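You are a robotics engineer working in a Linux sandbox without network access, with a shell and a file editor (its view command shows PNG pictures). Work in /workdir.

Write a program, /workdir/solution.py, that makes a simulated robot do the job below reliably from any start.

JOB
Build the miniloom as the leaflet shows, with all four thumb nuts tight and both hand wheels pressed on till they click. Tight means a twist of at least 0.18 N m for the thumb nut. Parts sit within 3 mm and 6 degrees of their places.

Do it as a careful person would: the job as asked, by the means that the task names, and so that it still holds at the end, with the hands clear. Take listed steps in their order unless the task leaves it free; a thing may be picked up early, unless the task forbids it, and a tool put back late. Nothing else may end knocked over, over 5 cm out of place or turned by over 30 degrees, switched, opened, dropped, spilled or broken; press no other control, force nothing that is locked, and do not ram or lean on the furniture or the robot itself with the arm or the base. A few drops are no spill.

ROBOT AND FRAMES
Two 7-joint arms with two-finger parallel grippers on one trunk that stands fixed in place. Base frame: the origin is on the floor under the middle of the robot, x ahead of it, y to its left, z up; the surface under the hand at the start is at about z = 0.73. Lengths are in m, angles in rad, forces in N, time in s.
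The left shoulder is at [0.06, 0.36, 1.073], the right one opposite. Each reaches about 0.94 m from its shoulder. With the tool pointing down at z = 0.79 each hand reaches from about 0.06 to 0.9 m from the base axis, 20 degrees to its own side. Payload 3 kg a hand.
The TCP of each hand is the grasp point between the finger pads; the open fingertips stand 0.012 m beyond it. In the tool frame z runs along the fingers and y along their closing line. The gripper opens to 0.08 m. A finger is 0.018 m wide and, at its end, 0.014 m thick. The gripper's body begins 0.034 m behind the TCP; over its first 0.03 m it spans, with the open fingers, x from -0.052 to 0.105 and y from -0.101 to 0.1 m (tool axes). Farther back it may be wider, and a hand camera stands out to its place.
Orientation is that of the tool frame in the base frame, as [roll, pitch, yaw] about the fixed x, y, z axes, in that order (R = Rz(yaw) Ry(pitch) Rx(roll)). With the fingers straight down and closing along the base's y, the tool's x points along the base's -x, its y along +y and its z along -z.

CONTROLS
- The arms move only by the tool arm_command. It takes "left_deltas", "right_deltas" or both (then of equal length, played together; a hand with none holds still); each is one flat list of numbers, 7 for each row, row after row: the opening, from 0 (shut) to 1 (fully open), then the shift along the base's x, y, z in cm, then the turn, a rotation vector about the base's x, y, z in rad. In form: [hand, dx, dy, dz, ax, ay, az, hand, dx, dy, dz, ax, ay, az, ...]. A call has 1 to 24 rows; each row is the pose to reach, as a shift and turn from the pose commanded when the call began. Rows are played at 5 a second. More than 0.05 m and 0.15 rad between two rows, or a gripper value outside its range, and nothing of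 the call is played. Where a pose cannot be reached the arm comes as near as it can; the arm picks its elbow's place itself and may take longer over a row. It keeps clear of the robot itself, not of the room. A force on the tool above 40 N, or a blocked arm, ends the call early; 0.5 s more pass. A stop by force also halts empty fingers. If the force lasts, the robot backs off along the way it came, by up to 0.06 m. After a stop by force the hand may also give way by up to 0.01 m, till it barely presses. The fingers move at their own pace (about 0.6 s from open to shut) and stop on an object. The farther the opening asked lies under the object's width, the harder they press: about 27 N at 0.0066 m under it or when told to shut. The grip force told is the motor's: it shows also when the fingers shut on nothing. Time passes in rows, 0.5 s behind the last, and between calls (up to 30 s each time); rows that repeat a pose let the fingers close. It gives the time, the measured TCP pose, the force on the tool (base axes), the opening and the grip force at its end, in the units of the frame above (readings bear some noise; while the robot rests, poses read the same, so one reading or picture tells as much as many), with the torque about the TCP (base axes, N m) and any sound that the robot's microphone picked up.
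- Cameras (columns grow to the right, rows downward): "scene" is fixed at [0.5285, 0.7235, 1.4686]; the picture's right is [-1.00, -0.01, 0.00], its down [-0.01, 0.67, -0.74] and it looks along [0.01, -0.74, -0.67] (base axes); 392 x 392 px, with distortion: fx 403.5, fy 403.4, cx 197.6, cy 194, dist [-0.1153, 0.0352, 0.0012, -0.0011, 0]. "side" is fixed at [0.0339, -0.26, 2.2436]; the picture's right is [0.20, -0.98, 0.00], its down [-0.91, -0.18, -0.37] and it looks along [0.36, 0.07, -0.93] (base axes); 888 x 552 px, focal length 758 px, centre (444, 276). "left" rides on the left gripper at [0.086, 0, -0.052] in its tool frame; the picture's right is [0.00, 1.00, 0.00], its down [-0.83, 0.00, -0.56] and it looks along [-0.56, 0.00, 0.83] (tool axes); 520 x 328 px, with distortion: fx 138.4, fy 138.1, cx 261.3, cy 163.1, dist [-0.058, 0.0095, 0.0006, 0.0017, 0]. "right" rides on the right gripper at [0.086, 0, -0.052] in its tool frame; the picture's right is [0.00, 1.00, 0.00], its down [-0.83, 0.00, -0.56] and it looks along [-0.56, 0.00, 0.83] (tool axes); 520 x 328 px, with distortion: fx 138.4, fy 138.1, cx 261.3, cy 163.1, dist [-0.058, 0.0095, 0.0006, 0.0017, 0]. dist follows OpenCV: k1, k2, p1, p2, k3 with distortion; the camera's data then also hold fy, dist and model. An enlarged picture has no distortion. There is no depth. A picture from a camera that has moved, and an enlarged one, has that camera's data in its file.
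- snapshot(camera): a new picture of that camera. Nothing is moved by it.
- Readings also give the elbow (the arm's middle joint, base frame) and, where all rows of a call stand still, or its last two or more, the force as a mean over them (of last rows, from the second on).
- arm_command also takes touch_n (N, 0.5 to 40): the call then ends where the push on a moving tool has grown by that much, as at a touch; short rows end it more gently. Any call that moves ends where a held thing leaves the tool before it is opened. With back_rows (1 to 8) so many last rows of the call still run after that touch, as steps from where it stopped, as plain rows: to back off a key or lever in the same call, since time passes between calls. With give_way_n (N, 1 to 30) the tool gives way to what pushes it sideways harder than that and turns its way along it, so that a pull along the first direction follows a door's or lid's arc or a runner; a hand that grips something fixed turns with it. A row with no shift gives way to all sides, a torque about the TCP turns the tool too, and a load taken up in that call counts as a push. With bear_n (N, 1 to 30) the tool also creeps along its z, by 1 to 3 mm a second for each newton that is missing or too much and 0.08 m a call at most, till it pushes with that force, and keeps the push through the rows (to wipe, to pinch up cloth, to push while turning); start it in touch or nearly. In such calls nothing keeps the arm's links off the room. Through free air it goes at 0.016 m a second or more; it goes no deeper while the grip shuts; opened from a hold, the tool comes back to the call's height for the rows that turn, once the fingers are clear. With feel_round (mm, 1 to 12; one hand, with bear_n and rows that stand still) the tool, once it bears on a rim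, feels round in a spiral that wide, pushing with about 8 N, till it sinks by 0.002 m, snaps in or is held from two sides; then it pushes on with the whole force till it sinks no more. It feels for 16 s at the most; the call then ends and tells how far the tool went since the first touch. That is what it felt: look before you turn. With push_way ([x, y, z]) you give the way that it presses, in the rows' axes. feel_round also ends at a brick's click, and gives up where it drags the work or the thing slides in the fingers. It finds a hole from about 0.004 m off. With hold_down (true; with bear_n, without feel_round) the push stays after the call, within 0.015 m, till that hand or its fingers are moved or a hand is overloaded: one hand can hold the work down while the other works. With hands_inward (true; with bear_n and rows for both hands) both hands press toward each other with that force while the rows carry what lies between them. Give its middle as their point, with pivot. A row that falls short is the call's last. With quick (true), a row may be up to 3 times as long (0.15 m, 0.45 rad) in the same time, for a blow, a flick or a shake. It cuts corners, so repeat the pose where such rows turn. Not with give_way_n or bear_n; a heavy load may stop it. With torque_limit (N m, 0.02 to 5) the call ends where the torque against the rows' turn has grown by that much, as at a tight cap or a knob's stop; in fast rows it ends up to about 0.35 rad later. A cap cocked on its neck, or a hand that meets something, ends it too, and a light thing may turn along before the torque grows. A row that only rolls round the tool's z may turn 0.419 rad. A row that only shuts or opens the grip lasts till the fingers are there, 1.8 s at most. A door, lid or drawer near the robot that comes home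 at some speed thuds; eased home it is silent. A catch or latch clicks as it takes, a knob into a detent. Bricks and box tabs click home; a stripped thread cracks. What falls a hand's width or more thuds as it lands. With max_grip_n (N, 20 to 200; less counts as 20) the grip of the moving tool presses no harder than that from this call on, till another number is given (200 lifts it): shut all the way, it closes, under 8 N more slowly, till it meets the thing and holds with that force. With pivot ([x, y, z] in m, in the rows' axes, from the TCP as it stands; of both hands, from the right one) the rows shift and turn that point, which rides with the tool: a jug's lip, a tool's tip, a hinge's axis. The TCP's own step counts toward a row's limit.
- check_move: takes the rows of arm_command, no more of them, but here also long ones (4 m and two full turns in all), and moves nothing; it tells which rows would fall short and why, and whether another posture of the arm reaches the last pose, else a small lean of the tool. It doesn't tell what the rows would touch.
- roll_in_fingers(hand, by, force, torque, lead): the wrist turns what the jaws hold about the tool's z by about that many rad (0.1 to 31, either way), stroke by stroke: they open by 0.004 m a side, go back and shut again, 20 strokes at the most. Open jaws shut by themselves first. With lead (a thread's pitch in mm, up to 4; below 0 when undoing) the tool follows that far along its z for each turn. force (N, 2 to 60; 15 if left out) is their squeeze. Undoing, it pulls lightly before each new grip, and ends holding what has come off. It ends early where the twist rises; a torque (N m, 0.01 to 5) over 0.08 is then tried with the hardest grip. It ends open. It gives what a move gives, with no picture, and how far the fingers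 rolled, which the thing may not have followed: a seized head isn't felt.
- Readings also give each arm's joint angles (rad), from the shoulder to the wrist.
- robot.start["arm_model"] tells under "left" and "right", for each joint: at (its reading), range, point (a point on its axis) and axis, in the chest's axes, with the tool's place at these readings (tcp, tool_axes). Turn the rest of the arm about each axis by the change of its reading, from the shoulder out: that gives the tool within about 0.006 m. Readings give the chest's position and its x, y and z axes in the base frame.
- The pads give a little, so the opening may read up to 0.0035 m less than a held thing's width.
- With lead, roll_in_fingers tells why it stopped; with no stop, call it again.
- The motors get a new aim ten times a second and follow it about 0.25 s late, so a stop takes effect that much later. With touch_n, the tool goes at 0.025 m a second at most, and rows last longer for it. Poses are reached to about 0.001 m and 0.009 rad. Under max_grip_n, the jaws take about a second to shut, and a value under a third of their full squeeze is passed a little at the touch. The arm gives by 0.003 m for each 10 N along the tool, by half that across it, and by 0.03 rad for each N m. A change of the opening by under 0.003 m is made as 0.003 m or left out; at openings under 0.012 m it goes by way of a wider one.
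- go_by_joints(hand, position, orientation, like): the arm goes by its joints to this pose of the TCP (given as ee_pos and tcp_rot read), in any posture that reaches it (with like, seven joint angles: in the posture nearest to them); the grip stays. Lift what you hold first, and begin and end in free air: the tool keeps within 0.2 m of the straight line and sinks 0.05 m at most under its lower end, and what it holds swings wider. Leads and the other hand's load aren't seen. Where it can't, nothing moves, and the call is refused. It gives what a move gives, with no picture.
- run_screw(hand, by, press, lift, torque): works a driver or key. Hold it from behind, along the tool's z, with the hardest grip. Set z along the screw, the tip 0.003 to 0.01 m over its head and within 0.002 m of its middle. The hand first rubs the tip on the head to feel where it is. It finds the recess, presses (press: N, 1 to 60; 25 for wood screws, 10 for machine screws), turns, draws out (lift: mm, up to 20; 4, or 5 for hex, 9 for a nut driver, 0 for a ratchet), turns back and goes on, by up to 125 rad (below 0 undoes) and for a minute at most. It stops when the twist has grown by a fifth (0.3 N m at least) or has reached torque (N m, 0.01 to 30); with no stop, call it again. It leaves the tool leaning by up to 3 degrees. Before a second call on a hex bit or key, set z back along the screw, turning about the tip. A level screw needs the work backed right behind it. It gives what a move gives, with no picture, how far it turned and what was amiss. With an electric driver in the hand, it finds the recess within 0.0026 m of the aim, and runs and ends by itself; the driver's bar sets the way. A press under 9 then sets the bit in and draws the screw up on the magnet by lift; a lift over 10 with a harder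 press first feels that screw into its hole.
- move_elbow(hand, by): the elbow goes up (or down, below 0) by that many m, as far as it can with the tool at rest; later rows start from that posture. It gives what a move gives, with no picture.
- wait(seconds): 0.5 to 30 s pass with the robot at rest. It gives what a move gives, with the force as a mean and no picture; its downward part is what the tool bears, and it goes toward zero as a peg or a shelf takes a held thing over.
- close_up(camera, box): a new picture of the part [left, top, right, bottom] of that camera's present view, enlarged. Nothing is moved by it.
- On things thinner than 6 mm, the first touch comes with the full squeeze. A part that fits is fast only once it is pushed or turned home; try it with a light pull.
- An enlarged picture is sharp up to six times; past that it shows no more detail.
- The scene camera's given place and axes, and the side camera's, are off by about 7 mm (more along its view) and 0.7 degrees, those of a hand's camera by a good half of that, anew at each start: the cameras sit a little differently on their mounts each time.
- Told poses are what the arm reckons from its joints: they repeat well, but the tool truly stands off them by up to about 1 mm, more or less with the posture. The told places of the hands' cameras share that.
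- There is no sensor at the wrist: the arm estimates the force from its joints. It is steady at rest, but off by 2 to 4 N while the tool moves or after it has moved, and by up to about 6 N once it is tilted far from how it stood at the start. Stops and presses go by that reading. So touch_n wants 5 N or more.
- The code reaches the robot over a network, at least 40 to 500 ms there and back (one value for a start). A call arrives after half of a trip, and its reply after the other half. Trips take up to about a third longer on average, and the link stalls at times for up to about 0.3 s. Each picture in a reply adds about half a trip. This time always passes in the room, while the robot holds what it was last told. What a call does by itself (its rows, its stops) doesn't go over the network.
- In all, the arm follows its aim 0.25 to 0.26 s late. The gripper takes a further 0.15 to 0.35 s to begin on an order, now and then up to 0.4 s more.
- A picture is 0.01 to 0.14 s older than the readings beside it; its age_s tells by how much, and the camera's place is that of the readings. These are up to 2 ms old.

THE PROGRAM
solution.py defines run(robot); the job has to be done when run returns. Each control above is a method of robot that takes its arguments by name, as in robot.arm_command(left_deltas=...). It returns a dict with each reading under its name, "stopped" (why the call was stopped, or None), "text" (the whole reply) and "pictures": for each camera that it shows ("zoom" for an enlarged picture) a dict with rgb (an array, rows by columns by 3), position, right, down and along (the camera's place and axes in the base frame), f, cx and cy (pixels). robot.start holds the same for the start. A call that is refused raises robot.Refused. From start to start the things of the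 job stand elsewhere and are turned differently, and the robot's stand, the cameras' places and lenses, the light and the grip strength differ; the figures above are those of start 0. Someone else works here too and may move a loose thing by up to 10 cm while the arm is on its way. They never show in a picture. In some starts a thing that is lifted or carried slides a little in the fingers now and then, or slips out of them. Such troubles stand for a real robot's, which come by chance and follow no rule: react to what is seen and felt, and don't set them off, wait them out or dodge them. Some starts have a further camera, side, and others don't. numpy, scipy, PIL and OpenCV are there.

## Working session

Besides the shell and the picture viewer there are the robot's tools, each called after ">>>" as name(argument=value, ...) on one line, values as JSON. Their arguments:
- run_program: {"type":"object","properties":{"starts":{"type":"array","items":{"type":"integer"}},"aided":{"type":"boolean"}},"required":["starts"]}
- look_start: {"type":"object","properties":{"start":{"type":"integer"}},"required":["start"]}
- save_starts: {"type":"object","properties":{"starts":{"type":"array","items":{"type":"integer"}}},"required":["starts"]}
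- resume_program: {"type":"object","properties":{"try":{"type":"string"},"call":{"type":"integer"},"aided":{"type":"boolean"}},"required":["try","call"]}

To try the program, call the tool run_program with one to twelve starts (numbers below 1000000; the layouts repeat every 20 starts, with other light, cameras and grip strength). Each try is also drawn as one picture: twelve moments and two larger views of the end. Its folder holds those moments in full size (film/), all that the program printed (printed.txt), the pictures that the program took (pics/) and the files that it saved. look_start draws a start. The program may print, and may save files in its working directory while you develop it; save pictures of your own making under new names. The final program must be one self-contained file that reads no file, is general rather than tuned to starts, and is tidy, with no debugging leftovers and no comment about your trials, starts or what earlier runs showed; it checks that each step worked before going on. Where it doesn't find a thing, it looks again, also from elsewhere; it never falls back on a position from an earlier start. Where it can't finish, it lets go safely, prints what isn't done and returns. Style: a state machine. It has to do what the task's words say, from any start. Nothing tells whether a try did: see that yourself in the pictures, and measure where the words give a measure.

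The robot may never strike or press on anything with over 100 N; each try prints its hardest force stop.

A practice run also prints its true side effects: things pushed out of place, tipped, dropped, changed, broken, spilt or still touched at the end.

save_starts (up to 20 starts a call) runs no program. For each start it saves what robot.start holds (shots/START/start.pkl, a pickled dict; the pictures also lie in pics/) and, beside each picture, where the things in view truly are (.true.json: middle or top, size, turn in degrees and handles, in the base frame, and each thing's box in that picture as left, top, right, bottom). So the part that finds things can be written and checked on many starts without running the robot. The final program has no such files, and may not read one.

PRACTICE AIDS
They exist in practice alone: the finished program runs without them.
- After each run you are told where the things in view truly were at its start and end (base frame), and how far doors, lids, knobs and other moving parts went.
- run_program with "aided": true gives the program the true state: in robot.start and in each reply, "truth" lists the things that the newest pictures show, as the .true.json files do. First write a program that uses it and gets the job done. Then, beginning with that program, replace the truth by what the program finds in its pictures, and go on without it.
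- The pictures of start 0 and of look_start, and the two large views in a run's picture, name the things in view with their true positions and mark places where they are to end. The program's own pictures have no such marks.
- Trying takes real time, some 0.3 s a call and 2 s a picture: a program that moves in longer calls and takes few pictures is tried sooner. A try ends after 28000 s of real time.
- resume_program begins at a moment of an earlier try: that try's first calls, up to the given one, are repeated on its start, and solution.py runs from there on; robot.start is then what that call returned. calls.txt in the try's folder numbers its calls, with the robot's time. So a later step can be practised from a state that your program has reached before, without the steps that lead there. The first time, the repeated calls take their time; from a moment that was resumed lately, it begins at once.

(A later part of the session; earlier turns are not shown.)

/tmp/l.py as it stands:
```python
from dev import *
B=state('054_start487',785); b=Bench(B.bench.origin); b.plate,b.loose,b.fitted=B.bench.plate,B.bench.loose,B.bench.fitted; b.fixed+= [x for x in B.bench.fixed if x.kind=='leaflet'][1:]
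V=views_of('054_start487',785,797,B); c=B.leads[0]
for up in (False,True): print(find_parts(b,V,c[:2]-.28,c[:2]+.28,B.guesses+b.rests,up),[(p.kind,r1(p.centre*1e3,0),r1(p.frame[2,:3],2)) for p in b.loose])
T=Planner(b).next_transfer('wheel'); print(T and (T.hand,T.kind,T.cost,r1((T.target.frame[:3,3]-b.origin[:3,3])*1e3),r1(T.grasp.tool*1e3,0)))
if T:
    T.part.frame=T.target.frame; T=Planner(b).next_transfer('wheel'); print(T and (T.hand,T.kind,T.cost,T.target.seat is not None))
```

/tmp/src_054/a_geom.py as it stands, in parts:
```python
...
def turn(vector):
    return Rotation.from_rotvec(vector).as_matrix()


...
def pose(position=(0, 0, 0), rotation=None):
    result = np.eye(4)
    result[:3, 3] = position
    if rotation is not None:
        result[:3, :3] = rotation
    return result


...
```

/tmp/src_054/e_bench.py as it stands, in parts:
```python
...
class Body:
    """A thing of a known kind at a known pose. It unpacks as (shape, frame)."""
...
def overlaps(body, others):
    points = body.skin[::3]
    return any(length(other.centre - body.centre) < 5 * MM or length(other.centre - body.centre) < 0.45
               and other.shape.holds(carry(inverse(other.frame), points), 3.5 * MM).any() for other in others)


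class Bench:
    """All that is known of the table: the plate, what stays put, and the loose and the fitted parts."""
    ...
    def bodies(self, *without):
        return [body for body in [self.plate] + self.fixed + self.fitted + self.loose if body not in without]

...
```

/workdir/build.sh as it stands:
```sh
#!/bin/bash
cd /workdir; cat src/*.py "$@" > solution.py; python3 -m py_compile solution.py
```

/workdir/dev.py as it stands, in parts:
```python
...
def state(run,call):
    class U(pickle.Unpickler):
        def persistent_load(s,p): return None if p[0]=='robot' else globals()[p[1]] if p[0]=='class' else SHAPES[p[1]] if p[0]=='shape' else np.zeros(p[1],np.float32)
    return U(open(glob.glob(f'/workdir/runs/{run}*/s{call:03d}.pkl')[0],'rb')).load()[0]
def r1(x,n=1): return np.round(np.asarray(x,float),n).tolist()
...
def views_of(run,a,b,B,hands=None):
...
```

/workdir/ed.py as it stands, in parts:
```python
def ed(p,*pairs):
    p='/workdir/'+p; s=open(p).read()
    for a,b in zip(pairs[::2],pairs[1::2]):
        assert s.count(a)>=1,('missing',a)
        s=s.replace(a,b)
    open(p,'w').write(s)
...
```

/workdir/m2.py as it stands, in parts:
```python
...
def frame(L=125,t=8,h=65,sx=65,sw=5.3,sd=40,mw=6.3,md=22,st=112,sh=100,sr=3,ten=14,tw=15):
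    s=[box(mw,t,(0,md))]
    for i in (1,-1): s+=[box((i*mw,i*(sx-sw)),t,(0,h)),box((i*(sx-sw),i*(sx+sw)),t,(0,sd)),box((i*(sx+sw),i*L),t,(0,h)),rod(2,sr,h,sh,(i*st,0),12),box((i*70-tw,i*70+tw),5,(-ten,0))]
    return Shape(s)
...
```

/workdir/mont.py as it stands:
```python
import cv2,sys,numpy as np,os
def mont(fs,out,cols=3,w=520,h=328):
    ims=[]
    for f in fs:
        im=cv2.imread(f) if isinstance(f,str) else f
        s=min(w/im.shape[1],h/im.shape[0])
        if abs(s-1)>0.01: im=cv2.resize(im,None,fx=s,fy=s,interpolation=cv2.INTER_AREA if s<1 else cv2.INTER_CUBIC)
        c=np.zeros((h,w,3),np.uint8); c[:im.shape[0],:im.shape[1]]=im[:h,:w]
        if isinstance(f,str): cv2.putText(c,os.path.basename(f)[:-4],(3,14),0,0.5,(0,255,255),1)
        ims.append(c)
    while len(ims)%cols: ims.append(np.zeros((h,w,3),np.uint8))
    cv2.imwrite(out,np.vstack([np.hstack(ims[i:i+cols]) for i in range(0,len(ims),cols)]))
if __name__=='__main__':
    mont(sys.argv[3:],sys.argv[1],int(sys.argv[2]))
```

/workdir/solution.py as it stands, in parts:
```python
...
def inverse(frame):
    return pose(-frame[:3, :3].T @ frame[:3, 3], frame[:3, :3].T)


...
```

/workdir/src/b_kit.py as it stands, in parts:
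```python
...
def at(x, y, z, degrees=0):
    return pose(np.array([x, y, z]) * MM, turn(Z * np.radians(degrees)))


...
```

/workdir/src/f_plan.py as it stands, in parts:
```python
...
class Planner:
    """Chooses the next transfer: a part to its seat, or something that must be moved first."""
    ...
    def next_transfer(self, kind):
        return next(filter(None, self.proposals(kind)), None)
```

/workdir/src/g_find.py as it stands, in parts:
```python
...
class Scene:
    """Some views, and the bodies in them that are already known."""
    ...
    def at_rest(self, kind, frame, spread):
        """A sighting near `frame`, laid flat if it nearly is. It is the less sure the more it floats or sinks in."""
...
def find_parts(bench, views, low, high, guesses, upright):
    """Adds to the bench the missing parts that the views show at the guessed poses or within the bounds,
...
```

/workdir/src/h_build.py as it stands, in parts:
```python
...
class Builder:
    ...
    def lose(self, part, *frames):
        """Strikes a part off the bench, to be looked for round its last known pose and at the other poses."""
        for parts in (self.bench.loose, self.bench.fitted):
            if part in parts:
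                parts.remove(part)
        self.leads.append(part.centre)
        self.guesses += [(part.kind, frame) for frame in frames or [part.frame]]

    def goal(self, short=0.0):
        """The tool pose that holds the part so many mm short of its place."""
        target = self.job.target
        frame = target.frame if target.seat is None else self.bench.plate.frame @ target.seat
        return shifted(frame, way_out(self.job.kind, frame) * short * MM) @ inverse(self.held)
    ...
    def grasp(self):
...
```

```bash
cd /workdir && sed -n 324,408p src/h_build.py; grep -n "heddle" src/b_kit.py; timeout 500 python3 /tmp/l.py
```

```text
    def plan(self):
        bench, kind = self.bench, self.bench.next_kind()
        self.plans, self.taken_at = self.plans + 1, None
        if kind is None or self.plans > MOST_PLANS:
            return self.finish
        if any(map(bench.unfound, SEATS)):
            if self.leads:
                return self.search
            if self.sweeps < (3 if bench.unfound(kind) else 2):
                return self.survey
        else:
            self.leads, self.guesses, self.sweeps, self.searches = [], [], 0, 0
        for part, seat, twist in itertools.product(bench.loose, bench.free_seats(kind), likenesses(kind)):
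            if part.kind == kind not in FASTENED and part.upright and part.off(bench.plate.frame @ seat @ twist) < 2:
                bench.seat(part, seat @ twist)
                return self.plan
        for part in bench.loose:
            if part.kind == kind == 'beam' and part not in self.examined:
                self.examined.append(part)
                return self.examine_beam
        self.views, self.setbacks = [], 0
        self.job = self.planner.next_transfer(kind) if any(part.kind == kind for part in bench.loose) else None
        if self.job is None and self.mishaps < MOST_MISHAPS:
            for part in [part for part in bench.loose if part.kind == kind]:
                self.lose(part)
            self.planner.barred, self.mishaps = [], self.mishaps + 5
            return self.plan
        return self.approach if self.job else self.finish

    def approach(self):
        """Goes over the part if the arm can follow the whole transfer; if not from here, perhaps from nearer by."""
        job = self.job
        arm = self.take_arm(job.hand)
        pick, place = (site.frame @ job.grasp.tool for site in (job.source, job.target))
        nearer = pose((0.45, 0.6 * pick[1, 3], TABLE_Z + 0.24), pick[:3, :3])
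        for last in (False, True):
            there = self.route(arm, arm.pose, shifted(pick, 0.07 * way_in(pick)))
            onward = self.route(arm, pick, place, inverse(job.grasp.tool))
            reached = there and arm.can_follow(there + [pick])
            if reached and onward and arm.can_follow(there + onward):
                job.part.frame, arm.opening = job.source.frame, min(job.source.opening(job.grasp), FULL_OPENING)
                self.taken_at = pick
                self.follow(arm, there, 0.045)
                return self.inspect
            way = None if last else self.route(arm, arm.pose, nearer)
            if way and arm.can_follow(way):
                self.follow(arm, way, 0.045)
        self.planner.bar(job.hand, place if reached else pick)
        return self.plan

    def inspect(self):
        """Finds the part anew from right over it, and sees whether its neighbours are still in their places.
        Which way up a nut lies is judged only with the tool upright, when the camera sees it at a slant."""
        job, arm, part = self.job, self.arm, self.job.part
        views = [arm.look(WIDE)] + ([] if job.kind in LONG_GRIPS else [arm.look(arm.window(part.corners))])
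        bare = self.scene(views[:1], *self.bench.loose)
        gone = [other for other in self.bench.loose if other is not part and bare.support(other.kind, other.frame) < -0.5
                and all(length(other.centre - place) > 0.01 for place in self.doubted)]
        self.doubted += [other.centre for other in gone]
        scene = self.scene(views, part)
        sighting = scene.locate(part.kind, part.frame, 5)
        if sighting.fit.count > 15 and sighting.sure < 0.45:
            gone.append(part)
        for other in gone:
            self.lose(other)
        found = sighting.frame if sighting.fit.count > 15 else part.frame
        spins = part.kind == 'nut' or part.kind == 'wheel' and not part.upright
        telling = spins and not gone and (part.kind == 'wheel' or arm.pose[2, 2] < -0.95)
        turned = scene.right_way_round(part.kind, sighting).frame if telling else found
        if turned[2, :3] @ found[2, :3] < -0.9 and np.abs(found[2, :3]).max() > 0.99:
            part.frame = turned
            return self.plan
        part.frame = pose(found[:3, 3], part.frame[:3, :3]) if spins else found
        job.source = self.planner.source(part)
        return self.plan if gone or job.source.gaps(job.grasp).min() < -1 * MM else self.grasp

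    def grasp(self):
        job, arm = self.job, self.arm
        tool = job.part.frame @ job.grasp.tool
        up = way_in(tool)
        arm.move(shifted(tool, 0.06 * up), shifted(tool, 0.025 * up), stride=0.005, touch_n=TOUCH) \
            or arm.move(shifted(tool, 0.021 * up), tool, stride=0.005, touch_n=TOUCH)
        self.taken_at = tool
        if arm.pose[2, 3] - tool[2, 3] > 3 * MM:
37:    'heddle': Shape([box(102, 4, (-18, 0)), box(79, 1, (-70, -18)), box(81, 4, (-82, -70))]),
42:    'heddle rest': Shape([box(40, (s * 4.4, s * 12.4), (0, 16)) for s in BOTH]),
50:RESTS = [('stretcher rest', at(25, 403, -PLATE)), ('heddle rest', at(25, -403, -PLATE))]
55:RESTING = [('heddle', at(25, -403, 64)), ('stretcher', at(25, 403, 12))]
69:    'heddle': [at(0, 0, 132, 90)],
74:           'wheel': (13,), 'block': (9,), 'heddle': (78, 14)}
89:    'heddle': ((0.25, -0.04, 0.22), (0.07, 0.12, 0.30)),
[array([ 0.35119573, -0.43927384,  0.81497241])] [('block', [393.0, -324.0, 739.0], [0.0, -0.0, 1.0]), ('block', [303.0, 233.0, 739.0], [0.0, 0.0, 1.0]), ('wheel', [250.0, -426.0, 761.0], [0.0, 0.0, 1.0])]
[array([ 0.34926493, -0.4206608 ,  0.812     ])] [('block', [393.0, -324.0, 739.0], [0.0, -0.0, 1.0]), ('block', [303.0, 233.0, 739.0], [0.0, 0.0, 1.0]), ('wheel', [250.0, -426.0, 761.0], [0.0, 0.0, 1.0])]
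('right', 'wheel', np.float64(2.683048866305186), [-67.1, -106.6, 46.4], [[799.0, -0.0, -602.0, 9.0], [-0.0, -1000.0, 0.0, 0.0], [-602.0, 0.0, -799.0, 4.0], [0.0, 0.0, 0.0, 1000.0]])
('right', 'wheel', np.float64(3.0242297551609916), True)
```

```bash
cd /workdir && cat > /tmp/l2.py <<'E'
from dev import *
B=state('054_start487',785); b=Bench(B.bench.origin); b.plate,b.loose,b.fitted=B.bench.plate,B.bench.loose,B.bench.fitted; b.fixed+= [x for x in B.bench.fixed if x.kind=='leaflet'][1:]
V=views_of('054_start487',785,797,B); c=B.leads[0]
leans=[(k,f@at(0,0,-82)@pose(rotation=turn(X*a))@at(0,0,82)) for k,f in B.guesses if k=='heddle' for a in (.25,-.25)]
print([(k,r1(f[:3,3]*1e3)) for k,f in B.guesses])
sc=Scene(V,b.table,b.bodies())
for k,f in leans:
    s=sc.at_rest(k,f,7); print(s.sure,r1(s.frame*1e3,0), overlaps(Body(k,s.frame),sc.known))
for up in (False,True): print(find_parts(b,V,c[:2]-.28,c[:2]+.28,B.guesses+leans+b.rests,up),[(p.kind,r1(p.centre*1e3,0),r1(p.frame[2,:3],2)) for p in b.loose])
B2=state('054_start487',859); print([(p.kind,r1(p.frame*1e3,0)) for p in B2.bench.loose if p.kind=='heddle'])
for i in range(2):
  T=Planner(b).next_transfer('wheel'); print(T and (T.hand,T.kind,T.cost,r1((T.target.frame[:3,3]-b.origin[:3,3])*1e3),r1(T.grasp.tool*1e3,0)))
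  if T: T.part.frame=T.target.frame
E
timeout 500 python3 /tmp/l2.py
```

```text
[('heddle', [350.0, -437.8, 815.1])]
0.16785865041784515 [[1000.0, -11.0, -4.0, 350.0], [9.0, 975.0, -223.0, -457.0], [6.0, 223.0, 975.0, 815.0], [0.0, 0.0, 0.0, 1000.0]] False
0.8537179513890643 [[1000.0, 3.0, -16.0, 349.0], [1.0, 974.0, 228.0, -420.0], [16.0, -228.0, 974.0, 812.0], [0.0, 0.0, 0.0, 1000.0]] False
[] [('block', [393.0, -324.0, 739.0], [0.0, -0.0, 1.0]), ('block', [303.0, 233.0, 739.0], [0.0, 0.0, 1.0]), ('wheel', [250.0, -426.0, 761.0], [0.0, 0.0, 1.0]), ('heddle', [349.0, -420.0, 812.0], [0.02, -0.23, 0.97])]
[] [('block', [393.0, -324.0, 739.0], [0.0, -0.0, 1.0]), ('block', [303.0, 233.0, 739.0], [0.0, 0.0, 1.0]), ('wheel', [250.0, -426.0, 761.0], [0.0, 0.0, 1.0]), ('heddle', [349.0, -420.0, 812.0], [0.02, -0.23, 0.97])]
[('heddle', [[-1000.0, -3.0, -17.0, 349.0], [-1.0, -968.0, 252.0, -420.0], [-17.0, 252.0, 968.0, 813.0], [0.0, 0.0, 0.0, 1000.0]])]
('right', 'heddle', np.float64(1.151824898935723), [60.0, -403.0, 64.0], [[1000.0, -0.0, 0.0, 25.0], [-0.0, -1000.0, 0.0, 0.0], [0.0, 0.0, -1000.0, -4.0], [0.0, 0.0, 0.0, 1000.0]])
('right', 'wheel', np.float64(2.683048866305186), [-67.1, -106.6, 46.4], [[799.0, -0.0, -602.0, 9.0], [-0.0, -1000.0, 0.0, 0.0], [-602.0, 0.0, -799.0, 4.0], [0.0, 0.0, 0.0, 1000.0]])
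```

```bash
cd /workdir && cat res.sh x_dev.py ed.py; grep -n "" runs/054_start487/log.txt | sed -n '/^[0-9]*:76[0-9]/,/^[0-9]*:80[0-9]/p' | cut -c1-200 | head -40
```

```text
#!/bin/bash
# res.sh RUNDIR CALL [extra files]: build a solution that resumes from a saved state
cd /workdir; python3 -c "
import zlib,base64,sys
print('RESUME=(%d,%r)'%(int('$2'),base64.b64encode(zlib.compress(open('runs/$1/s%03d.pkl'%int('$2'),'rb').read())).decode()))" > /tmp/res.py; shift; shift; ./build.sh x_dev.py /tmp/res.py "$@"


# ======== dev hooks
import pickle,time,zlib,base64
DEV={'calls':0,'n':0,'t':time.time(),'reply':{}}
def r1(x,n=1): return np.round(np.asarray(x,float),n).tolist()
class Spy:
    def __init__(s,r): s._r=r; s.start=r.start; s.Refused=r.Refused
    def __getattr__(s,n):
        def f(**k):
            DEV['calls']+=1; r=getattr(s._r,n)(**k)
            if n in('close_up','snapshot'): DEV['meta']={a:b for a,b in list(r['pictures'].values())[-1].items() if a!='rgb'}; DEV['meta']['truth']=r.get('truth')
            if 'time_s' in r: DEV['reply']=r
            if r.get('stopped'): log('   stop:',r['stopped'][:110])
            if 'feel_round' in k: log('   feel:',' | '.join(l for l in r['text'].split('\n') if not l.startswith(('left','right_','time_s','chest','right joints')))[:400])
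            if r.get('stopped') and DEV['B'].held is not None: log('      at',r1((np.array(r[DEV['B'].arm.hand+'_ee_pos'])-DEV['B'].goal()[:3,3])*1e3))
            if 'out of reach' in r['text']: log('   reach:',[l for l in r['text'].split('\n') if 'out of reach' in l][0][:250])
            if n=='check_move' and 'fall short' in r['text']: log('   check:',r['text'][:260])
            for l in r['text'].split('\n'):
                if any(w in l for w in ('sound','click','thud','crack','hear')): log('   heard:',l[:200])
            return r
        return f
LOG=open('log.txt','w')
def log(*a): print(*a,file=LOG,flush=True)
def draw(name,views,bodies,others=()):
    ims=[]
    for v in views:
        s=min(780/v.rgb.shape[1],492/v.rgb.shape[0]); im=cv2.resize(v.rgb[...,::-1].astype(np.uint8),None,fx=s,fy=s,interpolation=cv2.INTER_CUBIC)
        bl=v.blockers; v.blockers=bl[:2]; bs=bl[2:]+bodies
        for i,(sh,T) in enumerate(bs):
            e=Edges(v,sh,T,[b for k,b in enumerate(bs) if k!=i]+list(others))
            for p,o in zip(v.project(carry(T,sh.points[e.index]))[0],e.outline): cv2.circle(im,tuple(int(x) for x in ((p+.5)*s-.5)*16),14,((255,0,255) if i==0 else (255,0,0)) if o else (255,255,0),-1,cv2.LINE_AA,4)
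        v.blockers=bl; c=np.zeros((492,780,3),np.uint8); c[:im.shape[0],:im.shape[1]]=im[:492,:780]; ims.append(c)
    cv2.imwrite(f"o{DEV['calls']:03d}_{name}.jpg",np.hstack(ims))
_locate,_fit_held,_fit_loom,_step=Scene.locate,fit_held,fit_loom,Builder.step
def locate(S,kind,frame,spread):
    x=_locate(S,kind,frame,spread)
    if DEV['state'] in('inspect','check'):
        log('   locate',kind,r1([x.sure,x.fit.quality,x.support],2),r1(step_between(frame,x.frame)*1e3)); draw(kind,S.views[:2],[(SHAPES[kind],x.frame)],S.known)
    return x
Scene.locate=locate; _bo=Scene.best_of
def bo(S,kind,frames,upright):
    x=_bo(S,kind,frames,upright)
    if x and x.sure>.4 and DEV['B'].job:
        log('   cand',kind,upright,r1([x.sure,x.fit.quality,x.support],2),r1(x.frame[:3,3]*1e3,0),r1(x.frame[2,:3],2))
        if x.sure>LIKELY: draw('found_'+kind,S.nearest(x.frame[:3,3])[:2],[(SHAPES[kind],x.frame)],S.known)
    return x
Scene.best_of=bo
def fit_held(part,held,tool,views,others):
    F=_fit_held(part,held,tool,views,others); log('   held',r1([F.quality,F.weakest],2),F.count,r1(step_between(held,F.frame)*1e3)); return F
def fit_loom(bench,views,spread,plate):
    F=_fit_loom(bench,views,spread,plate); log('   loom',r1([F.quality,F.weakest],2),F.count,r1(step_between(bench.origin,F.frame)*1e3))
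    draw('loom',views[-2:],[(bench.plate.shape,F.frame)]+[(p.shape,F.frame@p.seat) for p in bench.fitted]); return F
class Pk(pickle.Pickler):
    def persistent_id(s,o):
        if isinstance(o,Spy): return ('robot',)
        if isinstance(o,type) and globals().get(o.__name__) is o and o.__name__!='Rotation': return ('class',o.__name__)
        if isinstance(o,Shape) and o in SHAPES.values(): return ('shape',next(k for k,v in SHAPES.items() if v is o))
        if isinstance(o,np.ndarray) and o.size>20000: return ('zeros',o.shape)
def unpk(f,robot):
    class U(pickle.Unpickler):
        def persistent_load(s,p): return robot if p[0]=='robot' else globals()[p[1]] if p[0]=='class' else SHAPES[p[1]] if p[0]=='shape' else np.zeros(p[1],np.float32)
    return U(f).load()
def dstep(B,state):
    n=state.__name__; DEV['B']=B; DEV['state']=n; j=B.job; x=''
    if j:
        for st in (j.source,j.target,(j.sequel or j).target): st.__dict__.pop('crowd',None)
    with open(f"s{DEV['calls']:03d}.pkl",'wb') as f: Pk(f).dump((B,n))
    if n=='approach':
        g=j.grasp.tool; x=f"== {j.hand} {j.kind} mid {inverse(g)[0,3]*1e3:.0f} pitch {np.degrees(np.arcsin(g[2,0])):.0f} cost {j.cost:.1f} from {r1((j.part.centre-B.bench.origin[:3,3])*1e3,0)} to {r1((j.target.frame[:3,3]-B.bench.origin[:3,3])*1e3,0)} {'HANDOVER' if j.sequel else 'ASIDE' if j.target.seat is None else ''}"
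    elif B.held is not None and n not in('lift','carry','recover','withdraw'): x=f"short {B.shortfall():.1f} err {r1(step_between(B.goal(B.shortfall()),B.arm.pose)*1e3)} F {r1(B.arm.force)} w {B.arm.width*1e3:.1f}"
    if n in('screw','regrip','release') and j.kind=='nut': x+=f" h {B.height:.1f} proofs {B.proofs} roll {B.arm.roll:.1f} gf {DEV['reply'][B.arm.hand+'_gripper_force']}"
    if n in('inspect','insert','thread','recover') and hasattr(B.arm,'joints'): x+=f" q {r1(B.arm.joints)}"
    log(f"{DEV['calls']} t{DEV['reply'].get('time_s',0):.0f} r{time.time()-DEV['t']:.0f} {n}",x)
    if STOP(B,n): return None
    def guarded():
        try: return state()
        except MISRECKONINGS:
            import traceback; log('   CRASH',traceback.format_exc()); print('CRASH'); raise
    guarded.__name__=n
    out=_step(B,state if n=='finish' else guarded)
    if n in('survey','search'): log('   MISSING',[k for k in SEATS if B.bench.unfound(k)],len(B.leads))
    return out
Builder.step=dstep
_look=Arm.look
def look(a,*p,**k):
    v=_look(a,*p,**k)
    with open('looks.pkl','ab') as f: pickle.dump((DEV['calls'],DEV['meta'],a.mount,a.pose,a.width),f)
    return v
Arm.look=look
def STOP(B,n): return False
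RESUME=None
def EXP(B,n): return getattr(B,n)
def run(robot):
    robot=Spy(robot)
    if RESUME is None: return Builder(robot).run()
    import io
    B,n=unpk(io.BytesIO(zlib.decompress(base64.b64decode(RESUME[1]))),robot); DEV['calls']=RESUME[0]; DEV['B']=B
    state=EXP(B,n)
    while state: state=B.step(state)
def st(B,tag='',a=None):
    r=DEV['reply']; a=a or B.arm; print(tag,f"t{r['time_s']:.0f} r{time.time()-DEV['t']:.0f} short {B.shortfall():.1f} err {r1(step_between(B.goal(B.shortfall()),B.arm.pose)*1e3)} F {r1(a.force)} T {r[a.hand+'_wrist_torque']} w {a.width*1e3:.1f}")
def txt(): t=DEV['reply']['text']; print('  >>',' | '.join(l for l in t.split('\n') if not l.startswith(('left_','right_','time_s','chest','Waits')))[:700])
def ed(p,*pairs):
    p='/workdir/'+p; s=open(p).read()
    for a,b in zip(pairs[::2],pairs[1::2]):
        assert s.count(a)>=1,('missing',a)
        s=s.replace(a,b)
    open(p,'w').write(s)
def sub(p,start,end,new):
    p='/workdir/'+p; s=open(p).read(); i=s.index(start); j=s.index(end,i+1) if end else len(s)
    open(p,'w').write(s[:i]+new+s[j:])
517:760 t1524 r2263 align short 32.1 err [0.2, 0.0, 0.8, -5.4, 2.4, 9.4] F [-0.3, -1.6, -1.4] w 41.0
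518:   held [0.99, 0.98] 100 [-0.1, 0.2, -0.2, 0.0, -0.1, 0.2]
519:   loom [0.77, 0.72] 254 [-6.2, 0.8, -0.1, -0.3, 1.1, 23.9]
520:763 t1527 r2278 insert short 15.4 err [-0.3, -0.0, -0.1, -2.8, -7.6, 4.7] F [0.2, -1.8, -2.0] w 41.0 q [-0.4, 0.4, 0.7, 2.5, 1.0, 0.3, -2.3]
521:764 t1530 r2291 press short -2.2 err [-0.2, -0.0, 0.5, 3.9, 2.3, -1.7] F [-0.4, -1.6, -2.1] w 41.0
522:   heard: heard: snap
523:771 t1539 r2346 release short -6.2 err [0.6, 0.0, 0.2, 0.9, 2.2, 2.3] F [3.1, 0.3, -2.4] w 41.0
524:775 t1547 r2377 check 
525:   loom [0.68, 0.59] 452 [-6.2, 2.8, 0.6, -0.7, 0.0, 37.7]
526:776 t1547 r2378 unbend 
527:776 t1547 r2378 plan 
528:776 t1547 r2378 approach == right heddle mid -25 pitch 0 cost 1.6 from [-55.0, -403.0, 65.0] to [60.0, -403.0, 65.0] ASIDE
529:   reach: left hand out of reach, approached as far as the arm can: row 1
530:784 t1562 r2385 inspect  q [-0.3, -0.3, 0.1, 3.0, 0.0, 0.5, -3.4]
531:   locate heddle [0.35, 0.48, 0.34] [-3.6, 2.6, -0.0, -0.0, 0.0, -7.3]
532:785 t1562 r2386 plan 
533:785 t1562 r2386 search 
534:   reach: right hand out of reach, approached as far as the arm can: row 1
535:   cand heddle False [0.41, 0.5, 0.2] [351.0, -439.0, 815.0] [0.0, 0.0, 1.0]
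536:   cand heddle False [0.41, 0.5, 0.2] [351.0, -439.0, 815.0] [0.0, 0.0, 1.0]
537:   cand heddle True [0.41, 0.5, 0.2] [351.0, -439.0, 815.0] [0.0, 0.0, 1.0]
538:   cand heddle True [0.59, 0.61, 0.56] [349.0, -421.0, 812.0] [0.0, -0.0, 1.0]
539:   cand heddle True [0.41, 0.5, 0.2] [351.0, -439.0, 815.0] [0.0, 0.0, 1.0]
540:   cand heddle True [0.59, 0.61, 0.56] [349.0, -421.0, 812.0] [0.0, -0.0, 1.0]
541:   MISSING ['heddle'] 0
542:797 t1585 r2414 plan 
543:797 t1585 r2414 survey 
544:   reach: left hand out of reach, approached as far as the arm can: row 1
545:   reach: right hand out of reach, approached as far as the arm can: row 1
546:   cand heddle False [0.41, 0.46, 0.65] [565.0, -731.0, 814.0] [0.77, -0.62, 0.14]
547:   cand heddle False [0.41, 0.46, 0.65] [565.0, -731.0, 814.0] [0.77, -0.62, 0.14]
548:   MISSING ['heddle'] 1
549:826 t1648 r2468 plan 
550:826 t1648 r2468 search 
551:   stop: stopped in row 5 (right hand): the force on the tool passed its limit at 40 N (the readings are from after the
552:   MISSING ['heddle'] 0
553:832 t1678 r2482 recover  q [-0.6, 0.1, -0.1, 2.1, 0.1, 0.8, -0.7]
554:832 t1678 r2482 unbend 
555:832 t1678 r2482 plan 
556:832 t1678 r2482 survey 
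```

```bash
cd /workdir && python3 - <<'E'
from ed import *
ed('src/h_build.py','''        """Strikes a part off the bench, to be looked for round its last known pose and at the other poses."""
''','''        """Strikes a part off the bench, to be looked for round its last known pose and at the other poses.
        The heddle may have been knocked aslant on its foot."""
''','''        self.guesses += [(part.kind, frame) for frame in frames or [part.frame]]
''','''        self.guesses += [(part.kind, frame) for frame in frames or [part.frame]]
        if part.kind == 'heddle':
            foot = at(0, 0, -82)
            self.guesses += [('heddle', part.frame @ foot @ pose(rotation=turn(lean * X)) @ inverse(foot))
                             for lean in (0.25, -0.25)]
''')
E
./build.sh && python3 lint.py; ls runs/054_start487/s78*.pkl; ./res.sh 054_start487 784; tail -c 200 solution.py
```

```text
undefined set() unused set()
self? set() long [] 2334
runs/054_start487/s784.pkl
runs/054_start487/s785.pkl
oIqDfFW8RpEIVCpT5LpCqApj3leCWaDgSIpQwO/iZfJDKDFGcFypEwxhx6rX3zPZlnBcoRtS1IULq9bgKwsOEfqGuhPz2GW6pQBE5HyOFPSgYw1BURn8l65UBCD+Y+YEolWiITMkIYSjzwnSamNH/GgdFKSbMm79xc5lcKg2kxKiHEYQShQzlK8m/7P4D56F3nw==')
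```

>>> resume_program(try="054_start487", call=784)

```text
start 487: the program ran to its end; ended at 2006 s after 202 calls; force stops 1, the hardest at 44 N; side effects: none; picture: runs/055_start487/film.png
truly, at the start (base frame, m): side frame middle [0.43, 0.145, 0.79], turned -90.0 degrees; keeper strip middle [0.508, 0.194, 0.735], turned 92.0 degrees; cross rail middle [0.434, 0.257, 0.736], turned 4.0 degrees; loom beam middle [0.469, 0.327, 0.743], turned -78.0 degrees; heddle block middle [0.25, 0.292, 0.76], turned -166.0 degrees; side frame middle [0.43, -0.215, 0.79], turned -90.0 degrees; keeper strip middle [0.4, -0.265, 0.735], turned -87.0 degrees; cross rail middle [0.413, -0.536, 0.736], turned 164.0 degrees; loom beam middle [0.438, -0.385, 0.743], turned -91.0 degrees; heddle block middle [0.393, -0.324, 0.76], turned 170.0 degrees; stretcher middle [0.473, 0.394, 0.745], turned 2.0 degrees; small heddle middle [0.43, -0.438, 0.773], turned 0.0 degrees; thumb nut middle [0.23, 0.075, 0.736], turned 68.0 degrees; thumb nut middle [0.305, 0.104, 0.736], turned -80.0 degrees; hand wheel middle [0.25, 0.34, 0.761], turned 90.0 degrees; thumb nut middle [0.215, -0.219, 0.736], turned 29.0 degrees
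truly, at the end (base frame, m): side frame middle [0.395, 0.058, 0.794], turned -88.0 degrees; keeper strip middle [0.395, 0.058, 0.821], turned -88.0 degrees; cross rail middle [0.29, -0.036, 0.832], turned -88.0 degrees; loom beam middle [0.334, -0.04, 0.795], turned 3.0 degrees; heddle block middle [0.402, -0.121, 0.847], turned -88.0 degrees; side frame middle [0.402, -0.121, 0.794], turned -88.0 degrees; keeper strip middle [0.402, -0.12, 0.821], turned 92.0 degrees; cross rail middle [0.507, -0.027, 0.832], turned 92.0 degrees; loom beam middle [0.464, -0.035, 0.795], turned 2.0 degrees; heddle block middle [0.395, 0.059, 0.847], turned -88.0 degrees; stretcher middle [0.398, -0.031, 0.775], turned 92.0 degrees; small heddle middle [0.399, -0.031, 0.841], turned -88.0 degrees; thumb nut middle [0.294, -0.125, 0.844], turned 150.0 degrees; thumb nut middle [0.51, -0.117, 0.844], turned 154.0 degrees; hand wheel middle [0.467, -0.139, 0.795], turned 2.0 degrees; thumb nut middle [0.287, 0.054, 0.844], turned 107.0 degrees
search: the arm fell short
The miniloom is built.
```

```bash
cd /workdir && cut -c1-210 runs/055_start487/log.txt | head -150
```

```text
784 t0 r2220 inspect  q [-0.3, -0.3, 0.1, 3.0, 0.0, 0.5, -3.4]
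   locate heddle [0.44, 0.46, 0.45] [2.0, -2.3, -0.0, 0.0, -0.0, -25.0]
785 t0 r2221 plan 
785 t0 r2221 search 
   MISSING ['heddle'] 0
786 t1573 r2224 recover  q [-1.1, -1.2, 0.9, 2.7, 0.7, 1.5, 1.1]
786 t1573 r2224 unbend 
   reach: right hand out of reach, approached as far as the arm can: row 1
788 t1579 r2227 plan 
788 t1579 r2227 survey 
   reach: left hand out of reach, approached as far as the arm can: row 1
   cand heddle False [0.45, 0.6, 0.73] [205.0, -722.0, 828.0] [0.95, 0.23, 0.2]
   cand heddle False [0.51, 0.72, 0.58] [569.0, 9.0, 832.0] [0.13, -0.33, 0.93]
   cand heddle False [0.45, 0.6, 0.73] [205.0, -722.0, 828.0] [0.95, 0.23, 0.2]
   cand heddle False [0.51, 0.72, 0.58] [569.0, 9.0, 832.0] [0.13, -0.33, 0.93]
   MISSING ['heddle'] 1
816 t1624 r2278 plan 
816 t1624 r2278 search 
   reach: left hand out of reach, approached as far as the arm can: row 1
   loom [0.72, 0.65] 1038 [-6.8, 2.3, -0.1, 2.1, 1.0, 41.8]
   cand heddle False [0.47, 0.44, 0.64] [630.0, -85.0, 823.0] [-0.12, 0.01, -0.99]
   cand heddle False [0.43, 0.4, 0.59] [611.0, 116.0, 838.0] [-0.99, 0.1, 0.03]
   cand heddle False [0.47, 0.44, 0.64] [630.0, -85.0, 823.0] [-0.12, 0.01, -0.99]
   cand heddle False [0.43, 0.4, 0.59] [611.0, 116.0, 838.0] [-0.99, 0.1, 0.03]
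   MISSING ['heddle'] 1
827 t1672 r2317 plan 
827 t1672 r2317 search 
   cand heddle False [0.68, 0.75, 0.74] [345.0, -441.0, 815.0] [-0.0, -0.0, 1.0]
   cand heddle False [0.68, 0.75, 0.74] [345.0, -441.0, 815.0] [-0.0, -0.0, 1.0]
   MISSING [] 0
839 t1713 r2345 plan 
839 t1713 r2345 approach == right heddle mid -25 pitch 0 cost 1.3 from [-60.0, -407.0, 65.0] to [60.0, -417.0, 65.0] ASIDE
843 t1727 r2352 inspect  q [0.0, -0.3, -0.3, 3.0, -0.2, 0.4, -3.2]
   locate heddle [0.32, 0.5, 0.1] [-5.0, 2.2, 0.0, 0.0, 0.0, 10.0]
844 t1727 r2353 plan 
844 t1727 r2353 search 
   reach: right hand out of reach, approached as far as the arm can: row 1
   reach: right hand out of reach, approached as far as the arm can: row 1
   cand heddle False [0.87, 0.89, 0.85] [349.0, -420.0, 812.0] [-0.02, 0.23, 0.97]
   MISSING [] 0
855 t1748 r2374 plan 
855 t1748 r2374 approach == right heddle mid -25 pitch 0 cost 1.2 from [-56.0, -386.0, 62.0] to [60.0, -403.0, 64.0] ASIDE
858 t1760 r2379 inspect  q [-0.2, -0.3, 0.1, 3.0, -0.5, 0.4, -2.8]
   locate heddle [0.82, 0.98, 0.74] [-1.0, -0.5, 0.0, -0.0, 0.0, 0.7]
859 t1760 r2380 grasp 
862 t1768 r2384 lift 
863 t1770 r2386 carry 
867 t1781 r2395 set_down short 40.2 err [0.1, -0.1, 0.0, -1.6, 2.0, -3.6] F [-1.0, -0.7, -1.5] w 7.6
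   held [0.95, 0.76] 162 [0.1, 1.3, 9.0, 23.0, 107.9, -6.5]
869 t1785 r2400 release short -0.9 err [-0.7, -0.2, 0.0, 1.1, -4.2, 4.3] F [-0.2, -0.2, -1.9] w 7.6
871 t1789 r2402 check 
   locate heddle [0.84, 0.89, 0.74] [1.9, 0.5, 0.0, -0.0, -0.0, 0.1]
872 t1789 r2402 unbend 
872 t1789 r2402 plan 
872 t1789 r2402 approach == right wheel mid -5 pitch -37 cost 2.7 from [-155.0, -392.0, 11.0] to [-67.0, -107.0, 45.0] 
877 t1797 r2406 inspect  q [-0.7, -0.2, 0.1, 3.0, 0.7, 0.8, -2.9]
   locate wheel [0.83, 0.84, 0.93] [0.1, 1.0, -0.1, -0.0, 0.0, -3.2]
879 t1797 r2408 grasp 
882 t1805 r2412 lift 
883 t1807 r2413 carry 
883 t1807 r2413 sight short 299.8 err [-100.6, -4.1, -34.4, -0.9, -0.5, -36.7] F [0.5, 0.2, -0.3] w 41.3
   held [0.98, 0.97] 100 [-1.0, 0.0, -0.4, 0.0, 2.1, 0.1]
   loom [0.78, 0.72] 239 [-6.2, 1.4, -0.1, 0.3, -1.0, 49.9]
887 t1816 r2422 brace short 33.0 err [-0.7, -0.0, 0.8, -4.3, 3.7, -13.0] F [-1.0, -0.2, 0.4] w 41.3
892 t1832 r2442 align short 33.0 err [-0.7, -0.0, 0.8, -4.3, 3.7, -13.0] F [-1.0, -0.2, 0.4] w 41.3
   held [0.96, 0.92] 100 [0.1, 0.2, 0.1, -0.0, 2.7, 0.0]
   loom [0.87, 0.86] 264 [-6.3, 1.4, -0.3, 0.4, -0.6, 46.8]
895 t1836 r2462 insert short 15.0 err [-0.0, -0.0, -0.2, -4.9, -2.4, 4.8] F [0.7, -1.1, -1.3] w 41.3 q [0.9, 0.2, -0.4, 2.8, 1.7, 0.6, -2.8]
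896 t1838 r2478 press short -2.1 err [0.2, 0.0, 0.0, 3.1, -0.5, -3.0] F [-0.1, -2.5, -1.3] w 41.3
   heard: heard: snap
904 t1849 r2542 release short -6.1 err [-0.6, -0.0, -0.2, -0.0, 1.1, -0.6] F [-3.2, -1.8, -0.9] w 41.3
908 t1857 r2575 check 
   loom [0.78, 0.73] 426 [-6.2, 3.5, -1.8, 1.9, 0.1, 38.2]
909 t1857 r2576 unbend 
909 t1857 r2576 plan 
909 t1857 r2576 approach == right block mid 0 pitch 0 cost 0.6 from [-102.0, 268.0, -11.0] to [-3.0, -87.0, 74.0] 
   reach: left hand out of reach, approached as far as the arm can: row 1
916 t1872 r2584 inspect  q [1.4, 0.6, -0.3, 1.9, 0.2, 0.7, 1.0]
   locate block [0.98, 1.0, 0.94] [1.4, 0.9, -0.3, -0.0, -0.0, -5.2]
918 t1872 r2585 grasp 
921 t1880 r2589 lift 
922 t1882 r2591 carry 
922 t1882 r2591 sight short -65.4 err [-97.4, 355.7, 0.0, -2.4, -0.1, -44.8] F [0.0, -0.8, -2.7] w 15.9
   held [0.98, 0.93] 71 [0.1, 0.7, -0.3, -0.0, 3.6, 1.3]
   loom [0.91, 0.82] 309 [-6.2, 4.7, -0.5, -1.3, 0.5, 40.6]
926 t1890 r2603 align short 29.2 err [-0.1, -1.2, 0.0, 4.8, 3.3, -8.3] F [-1.6, -0.5, -0.5] w 15.9
   held [0.89, 0.86] 80 [-0.2, -0.2, -0.2, -0.1, 1.8, -1.4]
   loom [0.92, 0.83] 374 [-6.7, 4.3, -0.1, -2.7, -0.0, 37.8]
929 t1894 r2609 insert short 11.6 err [0.4, -0.5, 0.0, -1.5, -5.6, 5.9] F [1.0, -1.2, -0.9] w 15.9 q [0.7, 0.0, -0.1, 2.7, -0.0, 0.5, 0.6]
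   stop: stopped in row 5 (right hand): the force on the tool changed by as much as was asked; the commanded pose now l
      at [0.1, 0.3, 8.6]
   stop: stopped in row 3 (right hand): it sank and bears again, or is held from two sides; the commanded pose is now t
   feel: the right tool went since the first touch: [0.0014, -0.0005, -0.009] | stops so far: 1, the hardest at 44 N | stopped in row 3 (right hand): it sank and bears again, or is held from two sides; the comm
      at [1.6, -0.1, -0.4]
931 t1900 r2631 release short -0.4 err [1.6, -0.1, 0.0, 4.5, -2.4, -1.0] F [-0.3, -0.8, -1.9] w 15.9
933 t1904 r2635 check 
   loom [0.93, 0.81] 480 [-6.8, 4.1, -0.1, -0.7, 1.0, 37.7]
   locate block [0.71, 0.96, -0.03] [0.3, -0.3, 0.0, -0.0, 0.0, -15.4]
934 t1904 r2636 unbend 
934 t1904 r2636 plan 
934 t1904 r2636 approach == left block mid 0 pitch 0 cost 0.7 from [-12.0, -290.0, -11.0] to [-10.0, 94.0, 76.0] 
   reach: left hand out of reach, approached as far as the arm can: row 1
942 t1922 r2644 inspect  q [0.9, 1.0, 0.3, 1.2, -0.3, 1.0, -0.5]
   locate block [0.98, 1.0, 0.96] [-0.5, -0.7, -0.4, -0.0, 0.0, -14.8]
944 t1922 r2646 grasp 
947 t1930 r2650 lift 
948 t1932 r2652 carry 
948 t1932 r2652 sight short -66.8 err [-1.8, -384.6, 0.0, 5.8, -1.4, -1784.3] F [0.1, 0.8, 0.9] w 15.9
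   held [0.93, 0.87] 72 [-0.0, 0.4, 0.0, 0.0, -0.7, 0.5]
   loom [0.96, 0.89] 353 [-6.6, 3.4, -0.3, -0.3, 0.3, 37.4]
951 t1939 r2665 align short 30.7 err [-0.5, 0.7, 0.0, 5.7, 5.2, -3.3] F [-0.5, 0.7, 2.2] w 15.9
   held [0.92, 0.85] 74 [-0.1, -0.2, -0.3, -0.5, -2.5, -0.2]
   loom [0.97, 0.89] 429 [-6.5, 3.3, -0.3, -0.1, 0.7, 36.1]
954 t1944 r2671 insert short 11.4 err [-0.2, -0.1, -0.0, 2.1, 1.2, -0.9] F [0.7, -1.1, -0.5] w 15.9 q [0.6, 0.1, 0.1, 2.6, -0.0, 0.5, 0.8]
   stop: stopped in row 8 (left hand): the force on the tool changed by as much as was asked; the commanded pose now li
      at [0.5, -0.1, 0.5]
955 t1946 r2678 release short 0.5 err [0.5, -0.1, 0.0, 2.1, 1.2, -0.9] F [-1.7, 1.8, 1.5] w 15.9
957 t1950 r2683 check 
   loom [0.86, 0.76] 558 [-6.4, 3.3, -0.4, -0.4, 0.3, 38.1]
   locate block [0.64, 0.86, 0.01] [0.3, 0.0, -0.0, 0.0, 0.0, 4.6]
958 t1950 r2683 unbend 
958 t1950 r2683 plan 
958 t1950 r2683 approach == right heddle mid -25 pitch 0 cost 0.5 from [60.0, -403.0, 64.0] to [-6.0, 3.0, 132.0] 
   reach: left hand out of reach, approached as far as the arm can: row 1
964 t1962 r2688 inspect  q [-0.1, -0.1, -0.1, 2.8, -0.0, 0.5, -0.2]
   locate heddle [0.92, 1.0, 0.79] [2.5, 0.3, 0.0, -0.0, -0.0, -0.5]
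965 t1962 r2689 grasp 
968 t1970 r2693 lift 
969 t1972 r2694 carry 
969 t1972 r2694 sight short -47.7 err [42.4, -381.3, 0.0, -2.7, -3.5, -1614.4] F [-1.2, -1.3, -2.3] w 7.6
   held [0.69, 0.67] 134 [0.4, -0.1, -0.1, 1.3, 1.1, 0.2]
   loom [0.93, 0.91] 434 [-6.1, 4.1, -0.6, -1.7, -0.7, 40.0]
971 t1977 r2701 align short 102.7 err [0.2, -0.9, 0.0, -1.5, 0.9, -2.5] F [-0.1, -1.3, -1.7] w 7.6
   held [0.85, 0.83] 131 [0.0, 0.3, -1.0, 0.9, -26.7, -0.7]
   loom [0.88, 0.83] 936 [-6.2, 4.1, -0.3, -3.1, -0.5, 39.1]
974 t1982 r2705 insert short 81.1 err [-0.4, 0.0, 0.0, 2.9, -5.2, 3.3] F [-1.6, -0.2, -1.9] w 7.6 q [0.5, -0.1, 0.2, 2.5, 0.0, 0.8, -0.9]
976 t1988 r2722 align short 18.2 err [0.2, 0.9, 0.0, 2.5, 4.0, 5.0] F [-0.2, 0.4, -1.4] w 7.6
   loom [0.88, 0.85] 1406 [-6.5, 3.9, -0.4, -3.1, 0.3, 39.2]
979 t1992 r2743 insert short 19.3 err [-0.1, 0.8, 0.0, 1.0, -6.0, 0.2] F [-2.9, 3.5, 5.5] w 7.6 q [0.5, 0.0, 0.2, 2.5, -0.1, 0.6, -0.8]
   stop: stopped in row 10 (right hand): the force on the tool changed by as much as was asked; the commanded pose now 
      at [-0.1, -1.6, 0.6]
981 t1996 r2762 release short 0.5 err [0.0, -0.4, 0.0, -0.3, 1.1, -2.0] F [-0.6, -0.1, -1.5] w 7.6
983 t2001 r2765 centre 
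   loom [0.86, 0.77] 525 [-6.4, 4.2, -0.4, -0.7, 0.4, 37.0]
984 t2001 r2765 check 
   loom [0.87, 0.79] 522 [-6.3, 4.1, -0.3, -0.6, 0.5, 36.8]
   locate block [0.65, 0.88, 0.26] [0.0, 0.2, -0.0, 0.0, 0.0, -21.9]
   locate block [0.84, 1.0, 0.47] [-0.1, 0.5, 0.0, -0.0, -0.0, 23.6]
   locate heddle [0.9, 0.99, 0.8] [0.1, 0.3, 0.0, 0.0, -0.0, 0.3]
985 t2001 r2766 unbend 
```

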